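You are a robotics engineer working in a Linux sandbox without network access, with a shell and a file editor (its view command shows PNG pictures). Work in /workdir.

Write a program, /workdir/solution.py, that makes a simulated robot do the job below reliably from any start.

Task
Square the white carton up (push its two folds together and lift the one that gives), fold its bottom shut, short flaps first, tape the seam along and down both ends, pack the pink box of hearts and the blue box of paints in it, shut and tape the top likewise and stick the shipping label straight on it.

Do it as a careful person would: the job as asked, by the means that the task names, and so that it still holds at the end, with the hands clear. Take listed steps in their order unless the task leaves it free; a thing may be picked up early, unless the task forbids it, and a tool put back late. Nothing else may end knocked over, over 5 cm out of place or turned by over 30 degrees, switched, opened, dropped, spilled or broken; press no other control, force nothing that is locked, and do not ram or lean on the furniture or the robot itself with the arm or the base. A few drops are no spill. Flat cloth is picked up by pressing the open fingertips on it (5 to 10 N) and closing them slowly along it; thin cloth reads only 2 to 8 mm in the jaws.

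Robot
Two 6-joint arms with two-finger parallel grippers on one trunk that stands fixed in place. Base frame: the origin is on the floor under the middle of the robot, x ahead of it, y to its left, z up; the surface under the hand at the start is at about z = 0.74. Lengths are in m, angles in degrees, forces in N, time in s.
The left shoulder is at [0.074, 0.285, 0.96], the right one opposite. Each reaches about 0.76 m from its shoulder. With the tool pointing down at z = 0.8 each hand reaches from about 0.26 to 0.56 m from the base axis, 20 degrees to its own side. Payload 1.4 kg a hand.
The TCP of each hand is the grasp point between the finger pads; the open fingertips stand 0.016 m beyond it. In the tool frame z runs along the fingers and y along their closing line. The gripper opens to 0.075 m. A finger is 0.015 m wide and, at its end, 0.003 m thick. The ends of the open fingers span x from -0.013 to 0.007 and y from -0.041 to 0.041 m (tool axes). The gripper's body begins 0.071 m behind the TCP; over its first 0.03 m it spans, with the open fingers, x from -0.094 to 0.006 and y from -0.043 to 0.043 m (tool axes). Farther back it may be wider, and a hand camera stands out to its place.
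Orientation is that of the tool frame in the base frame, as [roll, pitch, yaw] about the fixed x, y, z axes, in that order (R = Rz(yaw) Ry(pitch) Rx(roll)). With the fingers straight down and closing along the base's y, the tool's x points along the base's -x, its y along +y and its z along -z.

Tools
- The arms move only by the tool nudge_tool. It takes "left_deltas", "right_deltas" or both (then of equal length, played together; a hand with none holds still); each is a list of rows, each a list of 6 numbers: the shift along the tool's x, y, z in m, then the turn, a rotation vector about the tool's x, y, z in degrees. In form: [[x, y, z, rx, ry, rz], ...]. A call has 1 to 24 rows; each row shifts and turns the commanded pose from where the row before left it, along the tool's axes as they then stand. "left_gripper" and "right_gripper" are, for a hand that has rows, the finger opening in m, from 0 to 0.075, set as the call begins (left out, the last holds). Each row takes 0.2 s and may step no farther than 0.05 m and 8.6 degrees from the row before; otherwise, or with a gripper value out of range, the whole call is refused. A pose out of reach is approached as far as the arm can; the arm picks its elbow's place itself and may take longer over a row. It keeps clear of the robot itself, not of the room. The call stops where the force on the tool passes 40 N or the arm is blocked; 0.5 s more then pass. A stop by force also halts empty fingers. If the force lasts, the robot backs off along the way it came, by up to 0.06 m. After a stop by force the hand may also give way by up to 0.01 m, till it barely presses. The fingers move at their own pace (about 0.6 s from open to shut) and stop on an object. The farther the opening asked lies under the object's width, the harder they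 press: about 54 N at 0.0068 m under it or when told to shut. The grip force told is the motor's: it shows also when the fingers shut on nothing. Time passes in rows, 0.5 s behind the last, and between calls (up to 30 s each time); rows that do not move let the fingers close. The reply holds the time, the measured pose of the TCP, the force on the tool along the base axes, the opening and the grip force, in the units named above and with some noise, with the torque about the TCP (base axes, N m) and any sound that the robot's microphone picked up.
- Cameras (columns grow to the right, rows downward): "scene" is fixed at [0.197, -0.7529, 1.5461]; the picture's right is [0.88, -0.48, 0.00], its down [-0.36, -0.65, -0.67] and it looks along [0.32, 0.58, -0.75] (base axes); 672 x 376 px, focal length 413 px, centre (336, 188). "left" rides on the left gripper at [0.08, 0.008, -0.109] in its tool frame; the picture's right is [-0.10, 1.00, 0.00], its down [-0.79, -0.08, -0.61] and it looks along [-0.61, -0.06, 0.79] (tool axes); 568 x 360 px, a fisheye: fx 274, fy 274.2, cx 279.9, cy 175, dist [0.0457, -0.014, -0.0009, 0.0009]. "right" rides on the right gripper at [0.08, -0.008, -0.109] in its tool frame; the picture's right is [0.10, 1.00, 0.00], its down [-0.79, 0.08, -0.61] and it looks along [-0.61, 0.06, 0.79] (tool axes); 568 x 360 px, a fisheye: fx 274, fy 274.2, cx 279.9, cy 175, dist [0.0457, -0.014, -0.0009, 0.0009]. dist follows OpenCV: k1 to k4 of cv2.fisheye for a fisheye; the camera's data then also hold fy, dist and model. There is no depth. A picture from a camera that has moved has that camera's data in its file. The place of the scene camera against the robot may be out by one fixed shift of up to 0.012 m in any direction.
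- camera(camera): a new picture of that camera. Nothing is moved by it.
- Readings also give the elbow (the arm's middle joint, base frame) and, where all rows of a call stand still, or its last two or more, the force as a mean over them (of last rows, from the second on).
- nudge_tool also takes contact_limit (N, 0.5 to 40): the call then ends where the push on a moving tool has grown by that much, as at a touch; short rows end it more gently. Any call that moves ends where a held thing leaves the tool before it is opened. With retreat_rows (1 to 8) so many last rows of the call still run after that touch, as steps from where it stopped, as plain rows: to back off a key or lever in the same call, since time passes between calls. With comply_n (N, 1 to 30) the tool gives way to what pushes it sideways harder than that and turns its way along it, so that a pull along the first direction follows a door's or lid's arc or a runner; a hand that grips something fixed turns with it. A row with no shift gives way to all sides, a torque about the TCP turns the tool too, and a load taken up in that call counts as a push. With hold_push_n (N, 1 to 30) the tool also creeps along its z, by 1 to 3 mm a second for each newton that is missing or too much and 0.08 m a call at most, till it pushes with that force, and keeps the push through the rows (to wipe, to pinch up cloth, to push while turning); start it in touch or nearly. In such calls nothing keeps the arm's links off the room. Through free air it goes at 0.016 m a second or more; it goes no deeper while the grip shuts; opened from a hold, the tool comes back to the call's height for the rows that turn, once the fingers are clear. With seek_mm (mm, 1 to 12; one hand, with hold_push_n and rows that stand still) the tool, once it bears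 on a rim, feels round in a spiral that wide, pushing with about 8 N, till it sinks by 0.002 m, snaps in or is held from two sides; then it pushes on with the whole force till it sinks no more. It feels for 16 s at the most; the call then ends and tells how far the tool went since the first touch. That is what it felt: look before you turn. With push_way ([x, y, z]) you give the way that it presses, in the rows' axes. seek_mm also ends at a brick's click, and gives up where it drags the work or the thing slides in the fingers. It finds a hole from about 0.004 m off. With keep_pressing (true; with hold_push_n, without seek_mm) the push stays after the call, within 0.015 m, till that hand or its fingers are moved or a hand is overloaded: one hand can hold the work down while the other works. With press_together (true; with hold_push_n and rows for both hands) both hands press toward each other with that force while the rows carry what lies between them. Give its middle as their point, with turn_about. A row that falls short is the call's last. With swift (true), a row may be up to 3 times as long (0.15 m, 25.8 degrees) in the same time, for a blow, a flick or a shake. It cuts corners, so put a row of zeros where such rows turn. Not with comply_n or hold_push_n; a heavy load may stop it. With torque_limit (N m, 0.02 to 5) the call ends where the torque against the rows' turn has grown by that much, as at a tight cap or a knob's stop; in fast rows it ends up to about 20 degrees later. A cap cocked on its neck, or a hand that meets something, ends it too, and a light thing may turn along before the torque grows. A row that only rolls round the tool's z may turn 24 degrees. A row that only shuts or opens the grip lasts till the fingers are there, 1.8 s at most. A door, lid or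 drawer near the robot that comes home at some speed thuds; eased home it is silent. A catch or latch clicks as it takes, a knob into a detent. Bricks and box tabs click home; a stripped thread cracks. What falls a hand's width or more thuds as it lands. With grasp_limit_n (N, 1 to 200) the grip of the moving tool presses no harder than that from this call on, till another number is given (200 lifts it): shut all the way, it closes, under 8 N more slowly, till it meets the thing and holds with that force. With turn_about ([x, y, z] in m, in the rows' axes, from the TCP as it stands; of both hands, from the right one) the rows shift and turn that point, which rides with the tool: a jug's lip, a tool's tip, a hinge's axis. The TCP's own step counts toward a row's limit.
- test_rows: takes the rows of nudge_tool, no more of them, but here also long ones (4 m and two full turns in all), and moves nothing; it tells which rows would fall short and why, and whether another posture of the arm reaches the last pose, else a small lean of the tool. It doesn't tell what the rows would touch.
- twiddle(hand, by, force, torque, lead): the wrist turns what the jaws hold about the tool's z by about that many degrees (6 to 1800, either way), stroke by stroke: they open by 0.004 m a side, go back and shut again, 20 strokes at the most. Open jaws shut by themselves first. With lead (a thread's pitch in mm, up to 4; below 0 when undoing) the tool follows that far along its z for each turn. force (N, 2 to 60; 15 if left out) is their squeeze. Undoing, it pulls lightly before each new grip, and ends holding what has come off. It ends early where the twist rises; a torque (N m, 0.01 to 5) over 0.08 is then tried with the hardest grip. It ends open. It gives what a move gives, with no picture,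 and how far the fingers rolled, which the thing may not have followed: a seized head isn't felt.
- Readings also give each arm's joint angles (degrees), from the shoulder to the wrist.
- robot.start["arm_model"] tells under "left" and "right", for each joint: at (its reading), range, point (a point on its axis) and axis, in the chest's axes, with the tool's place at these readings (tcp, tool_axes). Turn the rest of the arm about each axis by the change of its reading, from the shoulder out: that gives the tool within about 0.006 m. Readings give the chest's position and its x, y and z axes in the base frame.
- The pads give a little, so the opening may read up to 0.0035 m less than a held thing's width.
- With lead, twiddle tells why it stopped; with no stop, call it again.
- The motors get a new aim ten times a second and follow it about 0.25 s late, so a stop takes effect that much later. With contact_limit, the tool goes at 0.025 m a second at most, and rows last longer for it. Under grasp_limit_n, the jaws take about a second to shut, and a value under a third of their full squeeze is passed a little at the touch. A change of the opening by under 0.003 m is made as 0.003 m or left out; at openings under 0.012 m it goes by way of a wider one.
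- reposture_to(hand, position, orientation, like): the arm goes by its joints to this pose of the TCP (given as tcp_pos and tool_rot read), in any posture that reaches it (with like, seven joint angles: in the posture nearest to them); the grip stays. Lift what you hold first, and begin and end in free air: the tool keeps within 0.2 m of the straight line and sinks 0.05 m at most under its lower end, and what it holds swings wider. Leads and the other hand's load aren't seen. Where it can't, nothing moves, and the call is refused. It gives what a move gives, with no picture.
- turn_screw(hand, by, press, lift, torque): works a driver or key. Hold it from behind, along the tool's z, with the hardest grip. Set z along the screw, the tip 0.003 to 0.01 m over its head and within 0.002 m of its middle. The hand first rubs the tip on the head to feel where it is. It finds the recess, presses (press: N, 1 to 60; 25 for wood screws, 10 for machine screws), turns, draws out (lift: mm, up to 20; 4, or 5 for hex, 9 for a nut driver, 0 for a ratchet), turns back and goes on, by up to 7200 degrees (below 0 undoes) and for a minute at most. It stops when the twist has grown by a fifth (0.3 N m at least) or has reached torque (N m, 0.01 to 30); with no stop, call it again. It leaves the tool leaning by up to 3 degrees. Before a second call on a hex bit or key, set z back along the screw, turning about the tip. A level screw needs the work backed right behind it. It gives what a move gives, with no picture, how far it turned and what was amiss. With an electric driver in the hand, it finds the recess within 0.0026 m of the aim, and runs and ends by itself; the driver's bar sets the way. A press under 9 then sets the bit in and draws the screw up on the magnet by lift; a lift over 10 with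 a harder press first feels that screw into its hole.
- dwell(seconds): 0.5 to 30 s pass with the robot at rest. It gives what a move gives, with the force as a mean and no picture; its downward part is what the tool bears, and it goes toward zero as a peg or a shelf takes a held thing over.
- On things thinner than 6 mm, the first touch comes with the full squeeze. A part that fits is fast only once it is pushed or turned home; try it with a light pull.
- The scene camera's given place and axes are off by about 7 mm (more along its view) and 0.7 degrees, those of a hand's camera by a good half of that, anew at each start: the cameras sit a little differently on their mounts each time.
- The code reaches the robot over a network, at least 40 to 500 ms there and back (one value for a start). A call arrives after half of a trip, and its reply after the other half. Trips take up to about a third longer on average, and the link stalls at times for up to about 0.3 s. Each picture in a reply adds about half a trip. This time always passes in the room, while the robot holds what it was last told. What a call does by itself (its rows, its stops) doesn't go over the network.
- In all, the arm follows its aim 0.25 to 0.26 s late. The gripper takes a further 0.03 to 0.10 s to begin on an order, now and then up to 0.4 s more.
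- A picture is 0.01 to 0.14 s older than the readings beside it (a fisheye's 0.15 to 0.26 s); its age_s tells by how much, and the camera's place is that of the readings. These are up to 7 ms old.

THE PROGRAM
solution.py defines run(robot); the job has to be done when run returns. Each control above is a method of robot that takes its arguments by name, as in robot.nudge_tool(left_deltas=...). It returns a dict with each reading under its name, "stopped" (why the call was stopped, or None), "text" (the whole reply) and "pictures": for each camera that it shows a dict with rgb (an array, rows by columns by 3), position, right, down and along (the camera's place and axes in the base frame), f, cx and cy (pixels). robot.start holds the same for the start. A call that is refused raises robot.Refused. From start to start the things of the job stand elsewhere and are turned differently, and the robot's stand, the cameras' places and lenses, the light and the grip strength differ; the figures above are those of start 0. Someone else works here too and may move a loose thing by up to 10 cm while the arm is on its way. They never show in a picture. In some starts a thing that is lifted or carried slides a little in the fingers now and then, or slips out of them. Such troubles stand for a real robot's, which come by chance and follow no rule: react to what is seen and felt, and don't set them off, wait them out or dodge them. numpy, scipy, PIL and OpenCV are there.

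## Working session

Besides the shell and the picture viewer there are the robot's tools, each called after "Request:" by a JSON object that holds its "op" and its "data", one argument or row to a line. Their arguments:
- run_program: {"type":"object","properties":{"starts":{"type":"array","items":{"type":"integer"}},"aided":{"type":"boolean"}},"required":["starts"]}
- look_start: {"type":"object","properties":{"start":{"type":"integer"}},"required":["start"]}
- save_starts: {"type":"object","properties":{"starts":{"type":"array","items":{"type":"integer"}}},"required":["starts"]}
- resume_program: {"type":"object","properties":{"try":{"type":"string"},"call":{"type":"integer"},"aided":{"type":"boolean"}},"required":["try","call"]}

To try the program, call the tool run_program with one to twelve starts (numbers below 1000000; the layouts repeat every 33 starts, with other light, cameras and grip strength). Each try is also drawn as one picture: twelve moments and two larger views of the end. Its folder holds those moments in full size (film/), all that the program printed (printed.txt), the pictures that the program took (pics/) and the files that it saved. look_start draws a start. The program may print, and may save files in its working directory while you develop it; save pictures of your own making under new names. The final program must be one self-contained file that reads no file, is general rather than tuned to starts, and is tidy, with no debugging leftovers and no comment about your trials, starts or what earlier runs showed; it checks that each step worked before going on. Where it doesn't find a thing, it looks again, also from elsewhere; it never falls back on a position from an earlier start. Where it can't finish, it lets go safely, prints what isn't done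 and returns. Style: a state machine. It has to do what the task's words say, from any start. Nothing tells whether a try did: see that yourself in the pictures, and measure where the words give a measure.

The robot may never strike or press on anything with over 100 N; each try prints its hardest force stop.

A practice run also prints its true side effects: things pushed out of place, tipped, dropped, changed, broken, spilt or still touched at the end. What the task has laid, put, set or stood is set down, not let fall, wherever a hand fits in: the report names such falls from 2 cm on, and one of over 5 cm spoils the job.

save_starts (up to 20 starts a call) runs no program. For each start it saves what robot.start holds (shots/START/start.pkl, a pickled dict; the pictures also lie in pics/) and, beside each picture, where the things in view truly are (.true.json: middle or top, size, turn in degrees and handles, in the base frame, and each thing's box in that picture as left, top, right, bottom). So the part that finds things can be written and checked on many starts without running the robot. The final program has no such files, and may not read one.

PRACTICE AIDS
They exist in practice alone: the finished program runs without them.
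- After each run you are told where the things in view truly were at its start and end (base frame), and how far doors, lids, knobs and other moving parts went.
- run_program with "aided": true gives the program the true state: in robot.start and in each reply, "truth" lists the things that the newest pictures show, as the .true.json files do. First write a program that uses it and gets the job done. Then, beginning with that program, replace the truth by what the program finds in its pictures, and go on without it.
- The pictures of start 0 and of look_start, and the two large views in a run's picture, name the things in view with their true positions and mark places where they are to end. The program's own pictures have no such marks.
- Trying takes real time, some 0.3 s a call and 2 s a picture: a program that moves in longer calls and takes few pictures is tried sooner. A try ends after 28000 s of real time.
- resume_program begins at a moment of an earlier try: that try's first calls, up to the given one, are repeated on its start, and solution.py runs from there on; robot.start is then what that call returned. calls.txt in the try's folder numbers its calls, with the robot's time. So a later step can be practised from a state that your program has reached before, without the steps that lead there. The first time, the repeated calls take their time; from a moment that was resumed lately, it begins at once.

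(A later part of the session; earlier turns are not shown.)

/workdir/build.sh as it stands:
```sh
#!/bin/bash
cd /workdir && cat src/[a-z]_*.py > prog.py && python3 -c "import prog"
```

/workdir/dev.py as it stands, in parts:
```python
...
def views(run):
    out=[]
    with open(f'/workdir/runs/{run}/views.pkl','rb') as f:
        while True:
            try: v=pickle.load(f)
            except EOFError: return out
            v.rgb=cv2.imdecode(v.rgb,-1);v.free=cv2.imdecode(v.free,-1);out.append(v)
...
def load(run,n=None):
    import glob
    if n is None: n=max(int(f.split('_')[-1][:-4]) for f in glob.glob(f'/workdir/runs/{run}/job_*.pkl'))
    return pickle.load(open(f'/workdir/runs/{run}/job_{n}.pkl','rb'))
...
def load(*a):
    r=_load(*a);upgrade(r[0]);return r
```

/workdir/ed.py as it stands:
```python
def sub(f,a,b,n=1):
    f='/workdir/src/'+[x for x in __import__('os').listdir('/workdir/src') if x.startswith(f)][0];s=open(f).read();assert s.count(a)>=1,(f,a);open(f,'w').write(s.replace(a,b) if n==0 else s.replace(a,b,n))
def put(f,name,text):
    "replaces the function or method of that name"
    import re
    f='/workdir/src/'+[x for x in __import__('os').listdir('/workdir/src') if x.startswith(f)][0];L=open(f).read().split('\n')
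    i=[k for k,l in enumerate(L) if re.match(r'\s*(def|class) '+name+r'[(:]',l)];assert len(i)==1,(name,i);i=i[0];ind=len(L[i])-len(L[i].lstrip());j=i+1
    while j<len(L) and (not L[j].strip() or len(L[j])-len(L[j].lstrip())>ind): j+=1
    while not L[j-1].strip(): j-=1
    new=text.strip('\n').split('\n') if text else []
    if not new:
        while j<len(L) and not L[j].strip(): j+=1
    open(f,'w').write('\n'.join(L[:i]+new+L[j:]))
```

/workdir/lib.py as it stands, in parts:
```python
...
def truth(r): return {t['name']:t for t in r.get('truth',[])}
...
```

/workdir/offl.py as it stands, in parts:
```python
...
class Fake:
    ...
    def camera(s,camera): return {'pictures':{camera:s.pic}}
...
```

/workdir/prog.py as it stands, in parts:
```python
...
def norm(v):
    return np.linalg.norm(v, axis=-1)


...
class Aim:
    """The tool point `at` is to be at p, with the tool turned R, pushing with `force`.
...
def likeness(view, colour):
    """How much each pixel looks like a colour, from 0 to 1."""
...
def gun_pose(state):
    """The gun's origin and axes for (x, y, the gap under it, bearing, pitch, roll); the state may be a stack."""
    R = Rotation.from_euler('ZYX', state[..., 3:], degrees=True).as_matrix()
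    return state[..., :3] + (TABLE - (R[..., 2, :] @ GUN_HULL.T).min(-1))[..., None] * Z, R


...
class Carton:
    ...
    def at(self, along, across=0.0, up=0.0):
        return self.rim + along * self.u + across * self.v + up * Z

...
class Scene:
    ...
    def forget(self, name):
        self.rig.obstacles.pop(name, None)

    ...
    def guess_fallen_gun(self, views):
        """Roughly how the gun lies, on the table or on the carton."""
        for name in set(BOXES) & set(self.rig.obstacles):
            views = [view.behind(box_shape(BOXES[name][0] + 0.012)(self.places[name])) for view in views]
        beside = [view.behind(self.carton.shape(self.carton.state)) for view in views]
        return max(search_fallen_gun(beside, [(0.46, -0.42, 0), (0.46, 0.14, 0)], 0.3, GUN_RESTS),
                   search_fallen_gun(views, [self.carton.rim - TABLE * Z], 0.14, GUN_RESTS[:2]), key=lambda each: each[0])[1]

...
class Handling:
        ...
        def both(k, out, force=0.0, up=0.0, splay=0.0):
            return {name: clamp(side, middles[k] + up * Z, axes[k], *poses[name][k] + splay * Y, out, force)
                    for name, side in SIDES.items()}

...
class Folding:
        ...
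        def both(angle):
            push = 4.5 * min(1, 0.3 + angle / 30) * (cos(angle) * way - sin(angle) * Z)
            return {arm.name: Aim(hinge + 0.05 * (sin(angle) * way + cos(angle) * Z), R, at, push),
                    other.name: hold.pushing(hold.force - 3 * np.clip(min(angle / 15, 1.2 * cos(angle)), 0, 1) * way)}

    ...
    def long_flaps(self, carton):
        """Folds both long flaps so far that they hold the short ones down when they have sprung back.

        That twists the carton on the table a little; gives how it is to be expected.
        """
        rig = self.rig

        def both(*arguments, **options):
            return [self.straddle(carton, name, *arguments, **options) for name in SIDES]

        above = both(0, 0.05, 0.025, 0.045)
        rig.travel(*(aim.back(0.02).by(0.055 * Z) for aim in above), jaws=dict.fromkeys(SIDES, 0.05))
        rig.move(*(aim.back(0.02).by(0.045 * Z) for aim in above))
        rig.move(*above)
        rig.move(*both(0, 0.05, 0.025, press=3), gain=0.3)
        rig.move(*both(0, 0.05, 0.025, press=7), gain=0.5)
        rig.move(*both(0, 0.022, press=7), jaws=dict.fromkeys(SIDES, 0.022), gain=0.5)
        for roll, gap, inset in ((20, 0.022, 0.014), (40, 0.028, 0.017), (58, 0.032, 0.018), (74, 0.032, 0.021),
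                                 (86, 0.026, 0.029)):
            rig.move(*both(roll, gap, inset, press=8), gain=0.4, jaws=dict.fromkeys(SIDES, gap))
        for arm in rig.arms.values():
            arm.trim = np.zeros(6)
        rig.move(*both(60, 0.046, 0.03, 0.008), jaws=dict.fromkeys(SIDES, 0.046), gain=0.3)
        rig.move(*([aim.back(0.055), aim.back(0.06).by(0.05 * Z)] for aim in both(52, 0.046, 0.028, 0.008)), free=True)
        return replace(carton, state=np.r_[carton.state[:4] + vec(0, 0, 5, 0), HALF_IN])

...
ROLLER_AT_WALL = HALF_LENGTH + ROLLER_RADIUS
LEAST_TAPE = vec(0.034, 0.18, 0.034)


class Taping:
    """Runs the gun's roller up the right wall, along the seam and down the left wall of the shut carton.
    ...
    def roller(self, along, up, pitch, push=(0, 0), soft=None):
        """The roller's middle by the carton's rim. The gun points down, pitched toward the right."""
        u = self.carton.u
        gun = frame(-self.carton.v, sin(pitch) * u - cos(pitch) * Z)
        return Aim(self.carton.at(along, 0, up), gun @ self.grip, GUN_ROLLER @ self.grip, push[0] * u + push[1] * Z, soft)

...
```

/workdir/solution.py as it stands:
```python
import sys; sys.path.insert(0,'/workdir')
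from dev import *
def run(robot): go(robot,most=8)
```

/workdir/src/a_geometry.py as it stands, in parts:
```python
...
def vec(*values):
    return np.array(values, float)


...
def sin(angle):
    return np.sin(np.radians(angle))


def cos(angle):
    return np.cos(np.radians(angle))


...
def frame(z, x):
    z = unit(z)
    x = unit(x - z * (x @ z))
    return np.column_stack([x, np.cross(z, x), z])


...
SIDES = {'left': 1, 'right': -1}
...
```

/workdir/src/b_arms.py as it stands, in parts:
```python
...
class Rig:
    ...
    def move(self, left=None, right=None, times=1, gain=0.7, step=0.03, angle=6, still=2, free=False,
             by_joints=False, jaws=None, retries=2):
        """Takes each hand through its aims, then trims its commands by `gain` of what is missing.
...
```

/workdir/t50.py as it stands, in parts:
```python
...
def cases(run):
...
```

```bash
cd /workdir && cat src/b_arms.py
```

```text
# ---------------------------------------------------------------- arms

STIFFNESS = np.radians([80, 80, 80, 10, 10, 10])  # N m a degree
FLEX = vec(0.04, 0.04, 0.04, 0.6, 0.6, 0.6)  # degrees a N m that the motors' readings miss
FRICTION = vec(0.3, 0.7, 1.0, 0.9, 0.55, 0.58)  # degrees
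TRIM_LIMIT = vec(3, 4.5, 4, 14, 12, 12)
MOST_LEAD = 0.078  # a command much farther ahead of the tool counts as a blocked arm
ASTRAY = 0.05
FORCE_STEP = 1.5  # how much a push may grow in a row
HAND_WEIGHT, HAND_CENTRE = 9.5, vec(-0.04, 0, -0.11)
ARM_GUARD = 0.01
ELBOW_ROOM = 0.035
PAPER = vec(0.96, 1, 1)  # the colour of the palest things in a balanced picture
SIGHT = vec(-0.37, 0, 0.93)  # the middle of a hand camera's free view, in the tool frame


class Slipped(Setback):
    """What a hand carried has left it, above a known point."""

    def __init__(self, name, point):
        super().__init__(f'the {name} slipped out of the hand')
        self.name, self.point = name, point


@dataclass
class Aim:
    """The tool point `at` is to be at p, with the tool turned R, pushing with `force`.

    Along the direction `soft` the place is left to what the tool touches.
    """
    p: np.ndarray
    R: np.ndarray
    at: np.ndarray = field(default_factory=TIP.copy)
    force: np.ndarray = field(default_factory=ZERO.copy)
    soft: np.ndarray = None

    @property
    def tcp(self):
        return self.p - self.R @ self.at

    def by(self, shift):
        return replace(self, p=self.p + shift)

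    def back(self, distance):
        return self.by(-distance * self.R[:, 2])

    def pushing(self, force, soft=None):
        return replace(self, force=force, soft=soft)


@dataclass
class Load:
    """What a hand carries, in the tool frame."""
    name: str
    weight: float
    centre: np.ndarray
    spheres: np.ndarray


class Arm:
    """One arm: where it truly is, and which commands bring its soft joints to an aim."""

    def __init__(self, name, start):
        self.name, self.side = name, SIDES[name]
        self.offset, self.trim, self.sense = np.zeros((3, 6))
        self.base = ZERO, np.eye(3)
        self.friction = FRICTION.copy()
        self.load = self.aim = self.way_back = None
        self.adrift = False
        self.read(start)
        self.command, self.aim = self.reading, self.here()
        picture, (p, R) = start['pictures'][name], self.reading
        self.given_mount = R.T @ (picture['position'] - p), R.T @ camera_axes(picture)
        self.mount = self.given_mount

    def read(self, reply):
        turned = Rotation.from_euler('xyz', reply[self.name + '_tool_rot'], degrees=True)
        self.reading = np.array(reply[self.name + '_tcp_pos']), turned.as_matrix()
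        self.gap, self.squeeze = reply[self.name + '_finger_gap'], reply[self.name + '_gripper_force']
        self.locate()

    def locate(self):
        self.q = self.true_angles(inverse(self.side, *self.reading)[0])
        self.p, self.R = self.pose(self.q)

    def pose(self, q):
        p, R = forward(self.side, q)
        return self.base[0] + p @ self.base[1].T, self.base[1] @ R

    def solve(self, aim):
        return inverse(self.side, (aim.tcp - self.base[0]) @ self.base[1], self.base[1].T @ aim.R)

    def true_angles(self, read):
        q = read + self.offset
        return q - FLEX * (self.hand_torque(q) + self.work_torque(q, self.aim))

    def torque(self, q, at, force):
        p, R = forward(self.side, q)
        return force @ jacobian(self.side, q, p + R @ at)[:3]

    def hand_torque(self, q):
        return self.torque(q, HAND_CENTRE, HAND_WEIGHT * Z)

    def work_torque(self, q, aim):
        carrying = self.torque(q, self.load.centre, self.load.weight * Z) if self.load else 0
        return carrying + (self.torque(q, aim.at, aim.force) if aim else 0)

    def point(self, at=TIP):
        return self.p + self.R @ at

    def faces(self, point):
        return unit((point - self.point(self.mount[0])) @ self.R) @ SIGHT > cos(48)

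    def leaning(self, p, lean, bearing=0):
        """Fingers down at p, their closing line across a bearing, leant away from the shoulder for reach."""
        return turn(np.cross(unit((p - shoulder(self.side)) * LEVEL), Z), lean) @ tool(bearing, 0)

    def eased(self, aim, margin=6):
        """The aim leant away from the shoulder just as far as the arm's reach needs."""
        axis = np.cross(unit((aim.p - shoulder(self.side)) * LEVEL), Z)
        return max((replace(aim, R=turn(axis, lean) @ aim.R) for lean in range(0, 45, 2)),
                   key=lambda each: min(self.margin(each), margin))

    def here(self, at=TIP):
        return Aim(self.point(at), self.R, at)

    def posture(self, q):
        return Aim(*self.pose(q), ZERO)

    def angles(self, aim):
        """The posture for an aim. Where the joints' range ends, the place is kept rather than the turn."""
        low, high = LOWER + self.offset + vec(2, 2, 17, 2, 2, 2), UPPER + self.offset - 2
        q = self.solve(aim)[0]
        if ((low < q) & (q < high)).all():
            return q
        q, weights = np.clip(q, low, high), vec(20, 20, 20, 1, 1, 1)
        for _ in range(5):
            p, R = self.pose(q)
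            missing = np.r_[aim.p - p - R @ aim.at, np.radians(R @ turn_between(R, aim.R))]
            slopes = np.vstack([weights[:, None] * jacobian(self.side, q, p + R @ aim.at), 0.1 * np.eye(6)])
            q = q + np.degrees(lsq_linear(slopes, np.r_[weights * missing, np.zeros(6)],
                                          np.radians([low - q, high - q]), method='bvls').x)
        return q

    def margin(self, *aims):
        """How many degrees the joints stay inside their range at these aims."""
        least = []
        for aim in aims:
            q, margin = self.solve(aim)
            least.append(min(margin + 4, (q - self.offset - LOWER).min(), (UPPER + self.offset - q).min()))
        return min(least)

    def hand(self, gap=None):
        hand = hand_spheres(self.gap if gap is None else gap)
        return np.vstack([hand, self.load.spheres]) if self.load else hand

    def spheres(self, q=None, gap=None):
        return placed(arm_spheres(self.side, self.q if q is None else q, self.hand(gap)), *self.base)

    def as_read(self, q=None, gap=None):
        """The arm's spheres where the robot itself takes them to be, as it keeps the arms apart."""
        return arm_spheres(self.side, (self.q if q is None else q) - self.offset, self.hand(gap))

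    def yielded(self, aim, lead=0.0):
        if aim.soft is None:
            return aim
        ahead = (self.point(aim.at) - aim.p) @ aim.soft + lead * np.sign(aim.force @ aim.soft)
        return aim.by(aim.soft * np.clip(ahead, -0.02, 0.02))

    def between(self, a, b, share, by_joints):
        if by_joints:
            p, R = self.pose(self.angles(a) * (1 - share) + self.angles(b) * share)
            p = p + R @ b.at
        else:
            p, R = (a.tcp + a.R @ b.at) * (1 - share) + b.p * share, a.R @ turn(turn_between(a.R, b.R), share)
        return Aim(p, R, b.at, a.force * (1 - share) + b.force * share)

    def motor_angles(self, q, aim, allowance=0.0):
        """The command under which the arm bears its load and an aim's push at the true angles q."""
        work = self.work_torque(q, aim)
        lead = work / STIFFNESS + allowance
        lead *= MOST_LEAD / max(norm(forward(self.side, q + lead)[0] - forward(self.side, q)[0]), MOST_LEAD)
        q = q - self.offset + FLEX * (work + self.hand_torque(q)) + lead
        return np.clip(q, LOWER + 1 + vec(0, 0, 15, 0, 0, 0), UPPER - 1)

    def commands(self, aims):
        """Joint commands for a way, with an allowance for sag and for friction."""
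        resting, self.sense = self.q, np.zeros(6)
        commands = [inverse(self.side, *self.command)[0]]
        for aim in aims:
            q = self.angles(aim)
            if norm(turn_between(self.pose(q)[1], aim.R)) > 16:
                raise Setback(f'the {self.name} hand cannot reach {aim.p.round(2)}')
            moves = np.abs(q - resting) > 0.12
            self.sense, resting = np.where(moves, np.sign(q - resting), self.sense), np.where(moves, q, resting)
            commands.append(self.motor_angles(q, aim, self.trim + self.friction * self.sense))
        return commands


def stride(a, b, step, angle):
    """How many rows it takes from pose a to pose b."""
    return max(1, int(np.ceil(max(norm(b[0] - a[0]) / step, norm(turn_between(a[1], b[1])) / angle))))


class Rig:
    """Both arms and the cameras."""

    def __init__(self, robot):
        self.robot = robot
        self.arms = {name: Arm(name, robot.start) for name in SIDES}
        self.left, self.right = self.arms.values()
        self.scene_pose, self.gains = None, {}
        self.obstacles = {'table': Block(vec(0.7, 0, TABLE - 0.1), vec(1.2, 3, 0.2))}
        self.heard = ''
        self.random = np.random.default_rng(0)

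    def other(self, arm):
        return self.left if arm is self.right else self.right

    def call(self, control, **arguments):
        try:
            reply = getattr(self.robot, control)(**arguments)
        except self.robot.Refused as refusal:
            raise Setback(f'{control} was refused: {refusal}')
        for arm in self.arms.values():
            arm.read(reply)
        self.heard += ''.join(line for line in reply['text'].splitlines() if line.startswith('heard'))
        return reply

    def send(self, poses, jaws, **options):
        """Plays commanded poses as rows; tells why they were stopped, if they were."""
        for first in range(0, len(next(iter(poses.values()))), 24):
            arguments = {name + '_gripper': float(np.clip(gap, 0, OPEN)) for name, gap in jaws.items()}
            for name, way in poses.items():
                way = [self.arms[name].command] + way[first:first + 24]
                arguments[name + '_deltas'] = [[*map(float, R.T @ (p2 - p)), *map(float, turn_between(R, R2))]
                                               for (p, R), (p2, R2) in zip(way, way[1:])]
            reply = self.call('nudge_tool', **arguments, **options)
            for name, way in poses.items():
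                self.arms[name].command = way[first:first + 24][-1]
            if reply['stopped'] or 'hand out of reach' in reply['text']:
                for arm in map(self.arms.get, SIDES if reply['stopped'] else poses):
                    arm.command, arm.adrift = arm.reading, not reply['stopped']
                return reply['stopped'] or 'a hand fell short of its way'
        return None

    def way_points(self, legs, step, angle, by_joints):
        """Aims at even steps along the legs, equally many for each hand."""
        points = {name: [] for name in legs}
        last = {name: self.arms[name].yielded(self.arms[name].aim) for name in legs}
        for k in range(max(map(len, legs.values()))):
            goal = {name: self.arms[name].yielded(way[min(k, len(way) - 1)], 0.002) for name, way in legs.items()}
            count = max(max(stride((last[name].tcp, last[name].R), (aim.tcp, aim.R), step, angle),
                            int((norm(aim.force) - norm(last[name].force)) / FORCE_STEP)) for name, aim in goal.items())
            for name, aim in goal.items():
                points[name] += [self.arms[name].between(last[name], aim, (i + 1) / count, by_joints)
                                 for i in range(count)]
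            last = goal
        return points

    def poses(self, points, still):
        commands = {name: self.arms[name].commands(aims) for name, aims in points.items()}
        poses = {name: [] for name in points}
        for k in range(len(next(iter(points.values())))):
            count = max(stride(forward(SIDES[name], way[k]), forward(SIDES[name], way[k + 1]), 0.044, 7.8)
                        for name, way in commands.items())
            count = max(count, *(int(np.abs(way[k + 1] - way[k]).max() / 10) + 1 for way in commands.values()))
            for name, way in commands.items():
                poses[name] += zip(*forward(SIDES[name], np.linspace(way[k], way[k + 1], count + 1)[1:]))
        return {name: way + way[-1:] * still for name, way in poses.items()}

    def move(self, left=None, right=None, times=1, gain=0.7, step=0.03, angle=6, still=2, free=False,
             by_joints=False, jaws=None, retries=2):
        """Takes each hand through its aims, then trims its commands by `gain` of what is missing.

        A free move starts untrimmed. `times` repeats the last aim.
        """
        legs = {name: way if isinstance(way, list) else [way] for name, way in zip(SIDES, (left, right)) if way}
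        arms = [self.arms[name] for name in legs]
        for _ in range(times):
            points = self.way_points(legs, step, angle, by_joints)
            before = {arm.name: arm.q for arm in arms}
            for arm in arms:
                arm.trim = arm.trim * (not free)
            poses = self.poses(points, still)
            for arm in arms:
                legs[arm.name] = legs[arm.name][-1:]
                arm.aim = legs[arm.name][0]
            stopped = self.send(poses, jaws or {})
            if stopped:
                return self.after_stop(stopped, retries, gain=gain, step=step, jaws=jaws)
            if free and any(norm(arm.point(arm.aim.at) - arm.aim.p) > ASTRAY for arm in arms):
                return self.after_straying(arms, retries, by_joints=by_joints, jaws=jaws)
            for arm in arms:
                missing = arm.angles(arm.yielded(arm.aim)) - arm.q
                if not free:
                    arm.trim = np.clip(arm.trim + gain * missing, -TRIM_LIMIT, TRIM_LIMIT)
                elif still >= 3 and not arm.load:
                    lag = np.clip(missing * arm.sense, -0.6, 0.6) * (np.abs(arm.q - before[arm.name]) > 1.5)
                    arm.friction = np.clip(arm.friction + 0.25 * lag, 0.4 * FRICTION, 1.8 * FRICTION)

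    def after_stop(self, reason, retries, **options):
        """A stop drops both hands' commands. Card that springs out of empty jaws, a command that has run too far
        ahead, or the jolt of a touch that was meant, is no reason to end a move."""
        goals, harmless = {name: arm.aim for name, arm in self.arms.items()}, 'held thing' in reason
        for arm in self.arms.values():
            meant, arm.aim = arm.aim.force.any() and 'its limit' in reason, arm.here(arm.aim.at)
            if arm.load and 'held thing' in reason and f'{arm.name} hand' in reason:
                arm.load, lost = None, arm.load
                raise Slipped(lost.name, arm.point(lost.centre))
            if (meant or 'blocked' in reason) and f'{arm.name} hand' in reason:
                goals[arm.name] = replace(goals[arm.name], force=0.8 * goals[arm.name].force)
                arm.trim, retries, harmless = 0.3 * arm.trim, retries - 1, True
        if retries > 0 and harmless:
            return self.move(**goals, **options, retries=retries - 1)
        for arm in self.arms.values():
            arm.trim = np.zeros(6)
        raise Setback(reason)

    def after_straying(self, arms, retries, **options):
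        """A hand that ends far from its aim may have another command than thought."""
        goals = {arm.name: arm.aim for arm in arms}
        for arm in arms:
            self.anchor(arm)
        if retries <= 0:
            raise Setback('a hand does not get to its aim')
        self.move(**goals, **options, free=True, retries=retries - 2)

    def grip(self, limit=200, **gaps):
        stopped = self.send({name: [self.arms[name].command] for name in gaps}, gaps, grasp_limit_n=limit)
        if stopped:
            self.after_stop(stopped, 0)

    def draw_back(self):
        """Draws both hands back from whatever they may touch; empty jaws let go first."""
        for arm in self.arms.values():
            arm.aim, arm.trim = arm.here(), np.zeros(6)
            if arm.adrift:
                self.anchor(arm)
        self.move(self.left.aim, self.right.aim, free=True, still=4,
                  jaws={name: arm.gap + 0.024 for name, arm in self.arms.items()
                        if not arm.load and (arm.gap < 0.012 or arm.squeeze > 2)})
        for arm in self.arms.values():
            if not arm.load and self.room(arm.spheres()) < 0:
                self.step_clear(arm, [arm.aim.back(back) for back in (0.03, 0.06)])
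        for arm in 3 * list(self.arms.values()):
            if self.clearance(arm, arm.q) < ELBOW_ROOM:
                self.step_clear(arm, [arm.here().back(back).by(vec(*shift, up)) for back, up, *shift in
                                      product((0, 0.03), (0.01, 0.04), (-0.015, 0, 0.015), (-0.015, 0, 0.015))])

    def step_clear(self, arm, aims):
        """Takes a hand to that one of some near aims which leaves it the most room, as far as it gets."""
        aims = [aim for aim in aims if arm.margin(aim) > 2]
        if aims:
            room = self.clearance(arm, np.array([arm.angles(aim) for aim in aims]))
            with suppress(Setback):
                self.move(**{arm.name: aims[np.argmax(room)]}, free=True)
            if arm.adrift:
                self.anchor(arm)

    def anchor(self, arm):
        """Makes the commanded pose known again after a row fell short."""
        p, R = arm.reading
        self.call('reposture_to', hand=arm.name, position=p.tolist(),
                  orientation=Rotation.from_matrix(R).as_euler('xyz', degrees=True).tolist())
        arm.command, arm.adrift, arm.aim = (p, R), False, arm.here()

    def room(self, spheres, ignore=()):
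        """How far an arm's spheres, from the forearm on, are from the robot's body and from the obstacles."""
        lower = spheres[..., 6:, :]
        blocks = ROBOT_BODY + [block for name, block in self.obstacles.items() if name not in ignore]
        return np.min([(block.distance(lower[..., :3]) - lower[..., 3]).min(-1) for block in blocks], 0)

    def clearance(self, arm, q, ignore=(), other_q=None):
        apart = sphere_gap(arm.as_read(q), self.other(arm).as_read(other_q)) - ARM_GUARD
        return np.minimum(apart, self.room(arm.spheres(q), ignore))

    def route(self, arm, goal, ignore):
        """Postures that lead round the obstacles to the goal, and how far the way cuts into them."""
        def judge(vias):
            ends = np.broadcast_to([arm.q, goal], (len(vias), 2, 6))
            corners = np.concatenate([ends[:, :1], vias, ends[:, 1:]], 1)
            way = np.linspace(corners[:, :-1], corners[:, 1:], 8, endpoint=False, axis=2).reshape(len(vias), -1, 6)
            gaps, tcp = self.clearance(arm, way, ignore), forward(arm.side, way)[0]
            wanted = np.minimum(ELBOW_ROOM, (at_ends + 0.25 * norm(tcp[:, :, None] - end_points)).min(-1) - 0.004)
            lack = np.maximum(wanted - gaps, 0).max(1)
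            length = np.abs(np.diff(corners, axis=1)).max(2).sum(1) / 400 + norm(np.diff(tcp, axis=1)).sum(1) / 2
            return lack, 100 * lack + length + bool(arm.load) * tcp[..., 2].mean(1)

        at_ends = self.clearance(arm, np.array([arm.q, goal]), ignore)
        end_points = forward(arm.side, np.array([arm.q, goal]))[0]
        best, spread = np.linspace(arm.q, goal, 4)[1:3], np.full((2, 6), 22.0)
        lack = judge(best[None])[0][0]
        if lack == 0:
            return [], 0
        for _ in range(16 if arm.load else 8):
            noise = self.random.normal(size=(60, 2, 6)) + self.random.normal(size=(60, 1, 6))
            vias = np.clip(best + 0.7 * spread * noise, LOWER + vec(90, 45, 35, 10, 15, 10), UPPER - 10)
            vias[0] = best
            lacks, costs = judge(vias)
            elite = np.argsort(costs)[:8]
            best, lack, spread = vias[elite[0]], lacks[elite[0]], 0.5 * spread + 0.5 * vias[elite].std(0)
        return [arm.posture(q) for q in best], lack

    def travel(self, left=None, right=None, jaws=None, ignore=()):
        """Takes the hands through free air, round the known things and each other."""
        goals = {name: aim for name, aim in zip(SIDES, (left, right)) if aim}
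        options = dict(free=True, by_joints=True, step=0.045, angle=8, still=3)
        for name in goals:
            if self.arms[name].adrift:
                self.anchor(self.arms[name])
        ends = {name: self.arms[name].angles(aim) for name, aim in goals.items()}
        if len(goals) == 2:
            ways = [np.linspace(arm.q, ends[name], 16) for name, arm in self.arms.items()]
            gaps = np.minimum(self.clearance(self.left, ways[0], ignore, ways[1]),
                              self.clearance(self.right, ways[1], ignore, ways[0]))
            if gaps.min() >= min(ELBOW_ROOM, gaps[0], gaps[-1]) - 0.002:
                return self.move(**goals, jaws=jaws, **options)

        def blocked(name):
            arm = self.arms[name]
            return -sphere_gap(arm.as_read(ends[name]), self.other(arm).as_read())

        for name in sorted(goals, key=blocked):
            arm = self.arms[name]
            vias, lack = self.route(arm, ends[name], ignore)
            if lack > ELBOW_ROOM:
                raise Setback(f'the {name} hand has no free way')
            self.move(**{name: vias + [goals[name]]}, jaws={name: jaws[name]} if name in (jaws or {}) else None,
                      **options)

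    def vantage(self, arm, point, views, way=None):
        """A free posture from which a hand's camera sees a point: along a way, or from another side than the views."""
        q = self.random.uniform(LOWER + vec(75, 50, 30, 12, 20, 12), UPPER - vec(100, 40, 35, 12, 20, 12), (40000, 6))
        p, R = arm.pose(q)
        sight = point - p - R @ arm.mount[0]
        ray = unit(sight)
        cost = (6 * norm(np.einsum('ni,nij->nj', ray, R) - SIGHT) + 8 * np.abs(norm(sight) - 0.34)
                + 2 * (np.abs(ray[:, 2] + 0.72) if way is None else 2 * norm(ray - way)) + np.abs(q - arm.q).max(1) / 200)
        for view in views:
            cost += 0.8 * np.exp(-4 * norm(ray - unit(point - view.position)) ** 2)
        best = np.argsort(cost)[:300]
        room = self.clearance(arm, q[best])
        return arm.posture(q[best[np.argmin(cost[best] + 100 * np.maximum(0.05 - room, 0))]])

    def look(self, camera):
        picture = self.robot.camera(camera=camera)['pictures'][camera]
        view = View(camera, picture, np.vstack([arm.spheres() for arm in self.arms.values()]))
        view.balance(self.gains.get(camera, 1))
        if camera in self.arms:
            arm = self.arms[camera]
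            R = view.axes @ arm.given_mount[1].T
            view.read = inverse(arm.side, view.position - R @ arm.given_mount[0], R)[0]
        self.place(view)
        return view

    def balance(self, views):
        """Learns each camera's colour cast from the palest parts of its pictures, and takes it out."""
        for camera in {view.camera for view in views}:
            own = [view for view in views if view.camera == camera]
            gains = PAPER / np.median([view.palest() for view in own], 0)
            self.gains[camera] = self.gains.get(camera, 1) * gains
            for view in own:
                view.balance(gains)

    def place(self, view):
        """Gives a view its calibrated pose."""
        if view.camera in self.arms:
            arm = self.arms[view.camera]
            view.q = arm.true_angles(view.read)
            p, R = arm.pose(view.q)
            view.position, view.axes = p + R @ arm.mount[0], R @ arm.mount[1]
        elif self.scene_pose:
            view.position, view.axes = self.scene_pose
```

```bash
cd /workdir && ./lg 425 475 106_start71 | grep -v "fit " | cut -c1-330; grep -c "held thing" runs/106_*/log.txt
```

```text
#425 push_flap:2324 l e[-3 2 -3] 1d F[1 -1 2] R2 g0 r e[3 4 -2] 1d F[-2 1 -2] R5 g60 BW=93 Lb=90 Rb=90 Lt=54 Rt=81 |536 -72 792 y-88 t90
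#426 push_flap:2324 l e[-2 2 -3] 1d F[1 0 2] R2 g0 r e[4 3 11] 1d F[1 -1 -7] R15 g60 L53/3 BW=93 Lb=90 Rb=90 Lt=54 Rt=103 |536 -72 792 y-88 t90
#427 push_flap:2326 l e[-2 2 -3] 1d F[0 0 1] R1 g0 r e[2 1 -3] 1d F[-1 0 0] R2 g60 BW=93 Lb=90 Rb=90 Lt=54 Rt=54 |536 -72 792 y-88 t90
#428 short_flaps:2355 l e[-8 1 -6] 3d F[1 0 1] R2 g0 r e[3 2 -3] 1d F[-1 0 2] R2 g60 BW=93 Lb=90 Rb=90 Lt=54 Rt=54 |536 -72 792 y-88 t90
== #431 794s close_carton
== #431 794s fold_long_flaps
#432 long_flaps:2379 r e[-2 0 -7] 1d F[-1 -2 4] R3 g50 BW=93 Rb=90 Lt=54 Rt=54 |536 -72 792 y-88 t90
#433 long_flaps:2379 l e[-3 -1 -6] 2d F[1 0 1] R5 g50 BW=93 Rb=90 Lt=54 Rt=54 |536 -72 792 y-88 t90
#434 long_flaps:2380 l e[1 0 0] 1d F[0 0 0] R1 g50 r e[4 0 1] 2d F[-1 -1 3] R2 g50 BW=93 Rb=90 Lt=54 Rt=54 |536 -72 792 y-88 t90
#435 long_flaps:2381 l e[-3 -1 -4] 1d F[0 0 1] R2 g50 r e[-8 -3 -6] 2d F[0 0 1] R1 g50 BW=93 Rb=90 Lt=54 Rt=54 |536 -72 792 y-88 t90
#436 long_flaps:2382 l e[2 0 22] 1d F[2 -2 -4] R13 g50 L46/4 r e[-5 0 1] 2d F[1 1 -3] R5 g50 BW=93 Rb=90 Lt=75 Rt=102 |536 -72 792 y-88 t90
#437 long_flaps:2383 l e[1 0 23] 1d F[1 0 -7] R10 g50 r e[-4 0 1] 2d F[2 1 -8] R11 g50 BW=93 Rb=90 Lt=76 Rt=103 |536 -72 792 y-88 t90
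#438 long_flaps:2384 l e[4 -1 23] 2d F[-1 0 -6] R13 g22 L53/4 r e[2 -1 1] 1d F[1 0 -6] R10 g22 BW=93 Rb=90 Bt=6 Lt=76 Rt=102 |536 -73 792 y-88 t90
#439 long_flaps:2387 l e[3 -1 16] 1d F[0 0 -8] R10 g22 L55/5 r e[2 0 0] 1d F[1 1 -8] R9 g22 BW=92 Rb=90 Bt=10 Ft=5 Lt=82 Rt=103 |536 -73 792 y-88 t90
#440 long_flaps:2387 l e[0 5 3] 2d F[0 -2 -8] R8 g28 L52/5 r e[6 0 -2] 3d F[0 0 -8] R10 g28 BW=92 Rb=90 Bt=21 Ft=20 Lt=103 Rt=103 |539 -67 792 y-85 t90
#441 long_flaps:2387 l e[0 4 1] 1d F[4 -5 -12] R11 g32 L67/5 r e[6 0 -2] 3d F[0 0 -7] R11 g32 BW=92 Rb=90 Bt=33 Ft=33 Lt=101 Rt=101 |539 -67 792 y-85 t90
#442 long_flaps:2387 l e[0 3 3] 1d F[3 -4 -11] R11 g32 L72/7 r e[5 2 -1] 2d F[0 -1 -7] R10 g32 BW=92 Rb=90 Bt=46 Ft=46 Lt=100 Rt=99 |539 -67 792 y-85 t90
#443 long_flaps:2387 l e[10 2 11] 4d F[-2 1 0] R3 g26 L81/9 r e[-1 6 5] 6d F[1 1 0] R4 g22 L44/10 BW=92 Rb=90 Bt=57 Ft=60 Lt=94 Rt=94 |540 -66 792 y-86 t88 >> ['stopped in row
#444 long_flaps:2387 l e[8 1 11] 3d F[4 -3 -1] R3 g26 L84/12 r e[0 5 3] 2d F[0 2 0] R4 g26 BW=92 Rb=90 Bt=58 Ft=59 Lt=94 Rt=97 |541 -66 792 y-85 t90 >> ['stopped in row 6 (lef
#445 long_flaps:2387 l e[8 1 11] 3d F[4 -3 -1] R2 g26 L84/12 r e[0 5 3] 2d F[0 2 0] R4 g26 BW=92 Rb=90 Bt=58 Ft=59 Lt=94 Rt=97 |541 -66 792 y-85 t90 >> ['stopped in row 7 (rig
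!! SETBACK Setback stopped in row 7 (right hand): the held thing left the tool; the commanded pose is now the measured one [('fold_long_flaps',2797),('long_flaps',2387),('move
== #445 827s recover
#446 draw_back:592 l e[-1 1 -4] 1d F[0 0 0] R2 g26 r e[0 3 10] 2d F[0 0 -2] R2 g50 BW=92 Rb=90 Bt=43 Ft=58 Lt=92 Rt=94 |541 -66 792 y-85 t90
#447 step_clear:609 l e[-15 -8 -19] 6d F[1 4 4] R7 g26 q[19 30 128 -32 39 -111] c[18 27 129 -33 39 -114] T[3 -5 -4] BW=92 Rb=90 Bt=38 Ft=54 Lt=90 Rt=88 |527 -19 797 y-75 t92
#448 step_clear:609 r e[3 -3 0] 1d F[-1 1 0] R5 g50 BW=92 Rb=90 Bt=31 Ft=54 Lt=90 Rt=88 |529 -15 798 y-75 t92
#449 step_clear:609 l e[-3 -1 -11] 3d F[0 1 3] R4 g25 BW=92 Rb=90 Bt=31 Ft=32 Lt=88 Rt=88 |517 8 841 y-80 t111
#450 step_clear:609 r e[2 -1 -4] 1d F[-1 0 1] R1 g50 BW=92 Rb=90 Bt=31 Ft=32 Lt=88 Rt=88 |517 8 840 y-80 t111
#451 step_clear:609 l e[-3 1 -8] 3d F[1 0 1] R2 g25 BW=92 Rb=90 Bt=31 Ft=27 Lt=88 Rt=88 |524 10 793 y-79 t90
#452 step_clear:609 r e[3 0 -6] 1d F[-1 -1 1] R3 g50 BW=92 Rb=90 Bt=31 Ft=27 Lt=88 Rt=88 |524 10 793 y-79 t90
#453 step_clear:609 r e[3 0 -6] 1d F[-1 -1 1] R1 g50 BW=92 Rb=90 Bt=31 Ft=27 Lt=88 Rt=88 |524 10 793 y-79 t90
#455 847s recover:2936 l e[-7 -1 -4] 4d F[2 0 2] R2 g25 r e[-3 -2 -3] 1d F[0 1 2] R4 g50 BW=92 Rb=90 Bt=31 Ft=27 Lt=88 Rt=88 |524 10 793 y-79 t90
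#457 look_again:1577 l e[-2 -4 -2] 2d F[1 -1 2] R1 g75 BW=92 Rb=90 Bt=31 Ft=27 Lt=88 Rt=88 |524 10 793 y-79 t90
#460 look_again:1577 r e[2 -1 -1] 1d F[-2 -1 2] R3 g75 BW=92 Rb=90 Bt=31 Ft=27 Lt=88 Rt=88 |524 10 793 y-79 t90
== #461 859s close_carton
== #461 859s place_carton
#463 tumble:2259 l e[-4 2 -3] 1d F[1 -1 0] R2 g0 BW=92 Lb=90 Bt=31 Ft=27 Lt=88 Rt=88 |524 10 793 y-79 t90
#465 tumble:2259 r e[2 -3 -1] 1d F[1 1 0] R3 g0 BW=92 Lb=90 Bt=31 Ft=27 Lt=88 Rt=88 |524 10 793 y-79 t90
#466 tumble:2260 l e[-5 2 -4] 2d F[2 -2 2] R2 g0 r e[2 -2 -1] 1d F[1 1 1] R4 g0 BW=92 Lb=90 Bt=31 Ft=27 Lt=88 Rt=88 |524 10 793 y-79 t90
#467 tumble:2260 l e[-1 0 1] 0d F[1 -1 2] R3 g0 r e[-2 -2 -3] 0d F[0 1 1] R3 g0 BW=92 Lb=90 Bt=31 Ft=27 Lt=88 Rt=88 |524 10 793 y-79 t90
#468 tumble:2262 l e[-2 0 1] 1d F[3 -5 1] R6 g0 r e[-2 -3 -2] 2d F[0 6 0] R8 g0 BW=92 Lb=90 Bt=31 Ft=27 Lt=88 Rt=88 |524 10 792 y-79 t90
#469 tumble:2262 l e[-2 -1 1] 1d F[3 -8 2] R8 g0 r e[-1 -3 -2] 1d F[-1 9 1] R9 g0 BW=92 Lb=90 Bt=31 Ft=27 Lt=88 Rt=88 |525 11 792 y-79 t90
#470 tumble:2267 l e[-4 0 -9] 2d F[2 -7 3] R7 g0 r e[-7 0 -15] 3d F[1 8 2] R8 g0 BW=92 Lb=90 Bt=31 Ft=27 Lt=88 Rt=88 |522 10 792 y-80 t90
#471 tumble:2269 l e[-2 0 -5] 1d F[0 -7 2] R8 g0 r e[-6 1 -11] 2d F[1 8 2] R9 g0 BW=92 Lb=90 Bt=31 Ft=27 Lt=88 Rt=88 |530 -75 805 y-89 t95
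#472 tumble:2271 l e[-2 0 -3] 1d F[1 -8 2] R5 g0 r e[-1 0 -6] 1d F[-1 7 2] R6 g0 BW=92 Lb=90 Bt=31 Ft=27 Lt=88 Rt=88 |532 -74 805 y-87 t95
#473 tumble:2271 l e[-1 -1 11] 3d F[1 -8 -1] R12 g0 r e[4 -1 5] 1d F[-1 8 0] R7 g0 BW=92 Lb=90 Bt=31 Ft=27 Lt=88 Rt=88 |533 -74 792 y-86 t90
#474 tumble:2272 l e[-8 2 -11] 3d F[1 -1 3] R4 g0 r e[1 -2 -1] 1d F[0 1 0] R4 g0 BW=92 Lb=90 Bt=31 Ft=27 Lt=88 Rt=88 |533 -74 793 y-86 t90
#475 tumble:2273 l e[-5 0 -7] 2d F[1 0 2] R3 g0 r e[-1 -2 -3] 0d F[0 1 0] R2 g0 BW=92 Lb=90 Bt=31 Ft=27 Lt=88 Rt=88 |533 -74 793 y-86 t90
runs/106_start66/log.txt:0
runs/106_start67/log.txt:1
runs/106_start69/log.txt:1
runs/106_start70/log.txt:2
runs/106_start71/log.txt:5
runs/106_start72/log.txt:3
runs/106_start73/log.txt:0
runs/106_start74/log.txt:1
runs/106_start75/log.txt:0
runs/106_start76/log.txt:0
runs/106_start77/log.txt:0
runs/106_start78/log.txt:1
```

```bash
cd /workdir && python3 - <<'E'
from ed import *
sub('j','''        for roll, gap, inset in ((20, 0.022, 0.014), (40, 0.028, 0.017), (58, 0.032, 0.018), (74, 0.032, 0.021),
                                 (86, 0.026, 0.029)):
            rig.move(*both(roll, gap, inset, press=8), gain=0.4, jaws=dict.fromkeys(SIDES, gap))
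''','''        with suppress(Setback):  # Also after a stop the jaws leave by the way below, as any other may hook a flap.
            for roll, gap, inset in ((20, 0.022, 0.014), (40, 0.028, 0.017), (58, 0.032, 0.018), (74, 0.032, 0.021),
                                     (86, 0.026, 0.029)):
                rig.move(*both(roll, gap, inset, press=8), gain=0.4, jaws=dict.fromkeys(SIDES, gap))
''')
sub('j','''LEAST_TAPE = vec(0.034, 0.18, 0.034)
''','''LEAST_TAPE = vec(0.034, 0.18, 0.034)
# How far beyond its aim the loaded arm carries the roller across the seam, at the right wall and on the top.
ROLLER_DRIFT = {'bottom up': (-0.002, -0.002), 'upright': (0.007, 0.002)}
''')
sub('j','''        u = self.carton.u
        gun = frame(-self.carton.v, sin(pitch) * u - cos(pitch) * Z)
        return Aim(self.carton.at(along, 0, up), gun''','''        u, drift = self.carton.u, np.interp(pitch, (-15, 5), ROLLER_DRIFT[self.carton.stance])
        gun = frame(-self.carton.v, sin(pitch) * u - cos(pitch) * Z)
        return Aim(self.carton.at(along, -drift, up), gun''')
E
./build.sh; grep -n "class Block" -A22 src/a_geometry.py; grep -n "def bounding" -A10 src/a_geometry.py; grep -l "find_fallen_gun" runs/*/log.txt | tr '\n' ' '
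```

```text
96:class Block:
97-    """An upright box: its middle, its size and the bearing of its first side."""
98-    middle: np.ndarray
99-    size: np.ndarray
100-    bearing: float = 0.0
101-
102-    def distance(self, points):
103-        local = np.abs((points - self.middle) @ turn(Z, self.bearing)) - self.size / 2
104-        return norm(np.maximum(local, 0)) + np.minimum(local.max(-1), 0)
105-
106-    def corners(self):
107-        signs = np.array(list(product((-0.5, 0.5), repeat=3)))
108-        return self.middle + (signs * self.size) @ turn(Z, self.bearing).T
109-
110-
111-def bounding(points, bearing):
112-    local = points.reshape(-1, 3) @ turn(Z, bearing)
113-    return Block(turn(Z, bearing) @ (local.min(0) + local.max(0)) / 2, np.ptp(local, axis=0), bearing)
114-
115-
116-def cheapest(plans, failure):
117-    """The plan with the least cost, which is its first item, without that cost."""
118-    best = min(plans, key=lambda plan: plan[0], default=[np.inf])
111:def bounding(points, bearing):
112-    local = points.reshape(-1, 3) @ turn(Z, bearing)
113-    return Block(turn(Z, bearing) @ (local.min(0) + local.max(0)) / 2, np.ptp(local, axis=0), bearing)
114-
115-
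116-def cheapest(plans, failure):
117-    """The plan with the least cost, which is its first item, without that cost."""
118-    best = min(plans, key=lambda plan: plan[0], default=[np.inf])
119-    if not np.isfinite(best[0]):
120-        raise OutOfReach(failure)
121-    return best[1:]
runs/092_start46/log.txt runs/099_start46/log.txt runs/100_start46/log.txt runs/102_start46/log.txt runs/103_start50/log.txt runs/103_start52/log.txt runs/103_start56/log.txt runs/103_start58/log.txt runs/103_start59/log.txt runs/103_start60/log.txt runs/103_start61/log.txt runs/103_start62/log.txt runs/103_start63/log.txt runs/103_start64/log.txt runs/103_start65/log.txt runs/106_start67/log.txt runs/106_start70/log.txt runs/106_start72/log.txt runs/106_start74/log.txt runs/106_start78/log.txt 
```

```bash
cd /workdir && mkdir -p gc && cat > t55.py <<'E'
"caches the logged searches for a fallen gun"
from t50 import *
for run in sys.argv[1:]:
    seen=set();A=views(run)
    for a,b,p in cases(run):
        V=[v for v in A if v.n in p];t=[v.truth['red tape gun'] for v in V if 'red tape gun' in v.truth]
        if not t or len(V)<4: continue
        k=tuple(np.round(t[-1]['centre'],2))
        if k in seen: continue
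        seen.add(k);sc=load(run,b)[0].scene;sc0=load(run,a)[0].scene
        V=[V[2],V[1],V[0]]+V[3:7]
        for v in V: v.rgb=cv2.imencode('.png',v.rgb)[1];v.free=cv2.imencode('.png',v.free)[1]
        pickle.dump((sc,sc0.places['gun'],V,t[-1]),open(f'gc/{run[:3]}_{run[9:]}_{a}.pkl','wb'))
        print(run,a,''.join(v.camera[0] for v in V),t[-1]['centre'],t[-1]['yaw'],t[-1]['tilt'],'last',sc0.places['gun'].round(2),'carton',sc.carton.state[:3].round(2))
E
python3 t55.py $(grep -l "find_fallen_gun" runs/10[36]_*/log.txt | cut -d/ -f2)
```

```text
103_start50 284 rlsr [0.627, -0.249, 0.769] 165.0 0 last [ 0.49 -0.33  0.  ] carton [  0.44  -0.06 -81.84]
103_start50 329 rlsr [0.462, -0.286, 0.769] 154.0 0 last [  0.64  -0.25 165.17] carton [  0.44  -0.05 -82.73]
103_start52 569 rlsr [0.357, -0.484, 0.769] 62.0 0 last [ 0.36 -0.46  0.  ] carton [  0.45  -0.08 -89.48]
103_start56 316 rlsr [0.486, -0.495, 0.769] 62.0 0 last [ 0.5  -0.45  0.  ] carton [  0.44  -0.07 -88.4 ]
103_start58 354 rlsr [0.391, -0.501, 0.769] 98.0 0 last [ 0.37 -0.46  0.  ] carton [  0.43  -0.06 -85.4 ]
103_start58 538 rlsrrrr [0.582, -0.477, 0.767] 149.0 176 last [ 0.48 -0.33  0.  ] carton [  0.43  -0.08 -87.04]
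103_start59 494 rlsr [0.459, -0.589, 0.789] 85.0 90 last [ 0.44 -0.45  0.  ] carton [  0.45  -0.07 -85.96]
103_start60 318 rlsr [0.389, -0.354, 0.769] 161.0 0 last [ 0.3  -0.35  0.  ] carton [  0.44  -0.07 -86.63]
103_start60 662 rlsr [0.376, -0.446, 0.769] 81.0 0 last [ 0.3  -0.49  0.  ] carton [  0.43  -0.09 -87.75]
103_start61 502 rlsr [0.581, -0.482, 0.769] 98.0 0 last [ 0.46 -0.4   0.  ] carton [  0.45  -0.08 -84.98]
103_start61 537 rlsr [0.366, -0.507, 0.769] 63.0 0 last [ 0.36 -0.56 65.  ] carton [  0.45  -0.08 -84.92]
103_start61 615 rlsrrrr [0.513, -0.331, 0.767] 171.0 176 last [ 0.46 -0.24  0.  ] carton [  0.45  -0.08 -86.17]
103_start62 518 rlsrlrl [0.47, -0.249, 0.767] -139.0 176 last [ 0.38 -0.31  0.  ] carton [  0.45  -0.08 -88.07]
103_start63 276 rlsr [0.429, -0.506, 0.769] 91.0 0 last [ 0.42 -0.44  0.  ] carton [  0.44  -0.05 -87.91]
103_start63 342 rlsr [0.359, -0.555, 0.769] 61.0 0 last [ 0.36 -0.51  0.  ] carton [  0.44  -0.04 -85.16]
103_start63 381 rlsr [0.597, -0.424, 0.789] 146.0 90 last [ 0.48 -0.3   0.  ] carton [  0.44  -0.02 -83.02]
103_start63 407 rlsr [0.5, -0.399, 0.789] 148.0 90 last [  0.6   -0.45 146.19] carton [  0.44  -0.02 -83.95]
103_start63 432 rlsr [0.417, -0.377, 0.789] 148.0 90 last [  0.51  -0.42 148.04] carton [  0.44  -0.02 -83.74]
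103_start63 463 rlsr [0.397, -0.531, 0.769] 149.0 0 last [  0.44  -0.56 145.  ] carton [  0.44  -0.02 -82.54]
103_start64 253 rlsr [0.382, -0.5, 0.769] 74.0 0 last [ 0.37 -0.45  0.  ] carton [  0.45  -0.06 -81.83]
103_start65 298 rlsl [0.48, 0.137, 0.779] -115.0 10 last [0.43 0.15 0.  ] carton [  0.43  -0.1  -86.04]
103_start65 337 rlsl [0.397, 0.12, 0.769] 45.0 0 last [ 0.36  0.08 45.  ] carton [  0.43  -0.1  -86.2 ]
106_start67 251 rlsrlrl [0.317, -0.503, 0.769] 63.0 0 last [ 0.31 -0.46  0.  ] carton [  0.44  -0.05 -88.63]
106_start70 249 rlsr [0.471, -0.493, 0.769] 82.0 0 last [ 0.45 -0.44  0.  ] carton [  0.44  -0.06 -86.82]
106_start70 285 rlsr [0.575, -0.36, 0.769] 145.0 0 last [ 0.45 -0.41  0.  ] carton [  0.44  -0.05 -87.62]
106_start72 573 rlsr [0.562, -0.428, 0.769] 108.0 0 last [ 0.45 -0.41  0.  ] carton [  0.41  -0.09 -90.32]
106_start74 545 rlsr [0.549, -0.425, 0.789] 114.0 90 last [ 0.48 -0.35  0.  ] carton [  0.45  -0.08 -84.84]
106_start74 589 rlsr [0.456, -0.405, 0.789] 122.0 90 last [  0.54  -0.47 114.02] carton [  0.45  -0.08 -85.06]
106_start74 620 rlsr [0.439, -0.497, 0.769] 160.0 0 last [  0.48  -0.56 145.  ] carton [  0.45  -0.08 -85.41]
106_start78 432 rlsrlrl [0.489, -0.007, 0.789] 108.0 90 last [0.44 0.08 0.  ] carton [  0.44  -0.27 -88.12]
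```

```bash
cd /workdir && cat > t56.py <<'E'
"fallen-gun guesses on the cached searches"
from dev import *
import glob,time
def case(f):
    sc,last,V,t=pickle.load(open(f,'rb'))
    for v in V: v.rgb=cv2.imdecode(v.rgb,-1);v.free=cv2.imdecode(v.free,-1)
    sc.places['gun']=last;sc.forget('gun')
    return sc,last,V,t
def err(s,t):
    p,R=gun_pose(s);return norm(p+R@vec(0.057,0.016,0)-t['centre']),norm(p-0.037*R[:,0]-t['handles'][0]),abs(np.degrees(np.arccos(R[2,2]))-t['tilt'])
if __name__=='__main__':
    k,n=int(sys.argv[1]),int(sys.argv[2])
    for f in sorted(glob.glob('gc/*%s*.pkl'%(sys.argv[3] if len(sys.argv)>3 else '')))[k::n]:
        sc,last,V,t=case(f);o=[];t0=time.time()
        for i in (3,4):
            s=sc.guess_fallen_gun(V[:i]);e=err(s,t);o.append('%3.0f %3.0f %3.0f'%(e[0]*1e3,e[1]*1e3,e[2])+(' BAD' if max(e[:2])>0.03 or e[2]>40 else '    '))
        print(f[3:-4],t['tilt'],*o,'%.0fs'%(time.time()-t0),sep=' | ',flush=True)
E
export OMP_NUM_THREADS=1; (python3 t56.py 0 2 > /tmp/a0 & python3 t56.py 1 2 > /tmp/a1; wait); sort /tmp/a0 /tmp/a1
python3 - <<'E'
from t56 import *
rows=[]
for f in ('gc/106_67_251.pkl','gc/106_78_432.pkl'):
    sc,last,V,t=case(f)
    rows.append(np.hstack([cv2.resize(v.rgb,(568,360)) for v in V[:3]]))
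    rows.append(np.hstack([cv2.resize(np.uint8(255*np.dstack([likeness(v,c)*v.free for c in ('red','tape','white')])),(568,360)) for v in V[:3]]))
cv2.imwrite('v/a.png',np.vstack(rows)[...,::-1])
E
```

```text
103_50_284 | 0 |  11  10   0     |  14  13   0     | 8s
103_50_329 | 0 |  16  16   0     |  14  15   2     | 8s
103_52_569 | 0 | 106 134  90 BAD |  14  16   0     | 9s
103_56_316 | 0 |   3   5   0     |   3   4   1     | 8s
103_58_354 | 0 |  18  17   2     |  16  17   2     | 9s
103_58_538 | 176 |  27  17   9     |  26  17  10     | 8s
103_59_494 | 90 | 587 696   0 BAD |  22  22   1     | 8s
103_60_318 | 0 |  18  19   1     |  15  15   0     | 9s
103_60_662 | 0 |   7   9   0     |  10  10   0     | 8s
103_61_502 | 0 |  12  15   1     |  10  13   0     | 8s
103_61_537 | 0 | 546 584  95 BAD |   9   9   1     | 9s
103_61_615 | 176 |  19  12   5     |  22  12   7     | 8s
103_62_518 | 176 |  21  13  11     |  20  13   6     | 8s
103_63_276 | 0 |  11  10   0     |   9  10   1     | 8s
103_63_342 | 0 | 433 497  91 BAD |   5   6   0     | 9s
103_63_381 | 90 |   7   7   0     |   8   9   1     | 9s
103_63_407 | 90 |  15  13   5     |  19  12   6     | 9s
103_63_432 | 90 |  14  10   0     |   9   4   1     | 9s
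103_63_463 | 0 |   7   7   1     |   7   6   0     | 9s
103_64_253 | 0 | 325 260  92 BAD |   7   9   0     | 9s
103_65_298 | 10 |   6  11   6     |   6   5   5     | 8s
103_65_337 | 0 |  13  13   0     |  14  14   1     | 9s
106_67_251 | 0 | 595 698  90 BAD | 456 456 177 BAD | 9s
106_70_249 | 0 | 107 119 172 BAD |   4   4   1     | 8s
106_70_285 | 0 |  11  11   0     |  13  13   0     | 9s
106_72_573 | 0 |   9  15   2     |   8  11   2     | 9s
106_74_545 | 90 |  10  10   7     |   8  11   4     | 9s
106_74_589 | 90 |   4   3   0     |   4   4   0     | 8s
106_74_620 | 0 |   6   5   1     |   6   6   0     | 9s
106_78_432 | 90 | 145  72  81 BAD | 140  72  74 BAD | 9s
```

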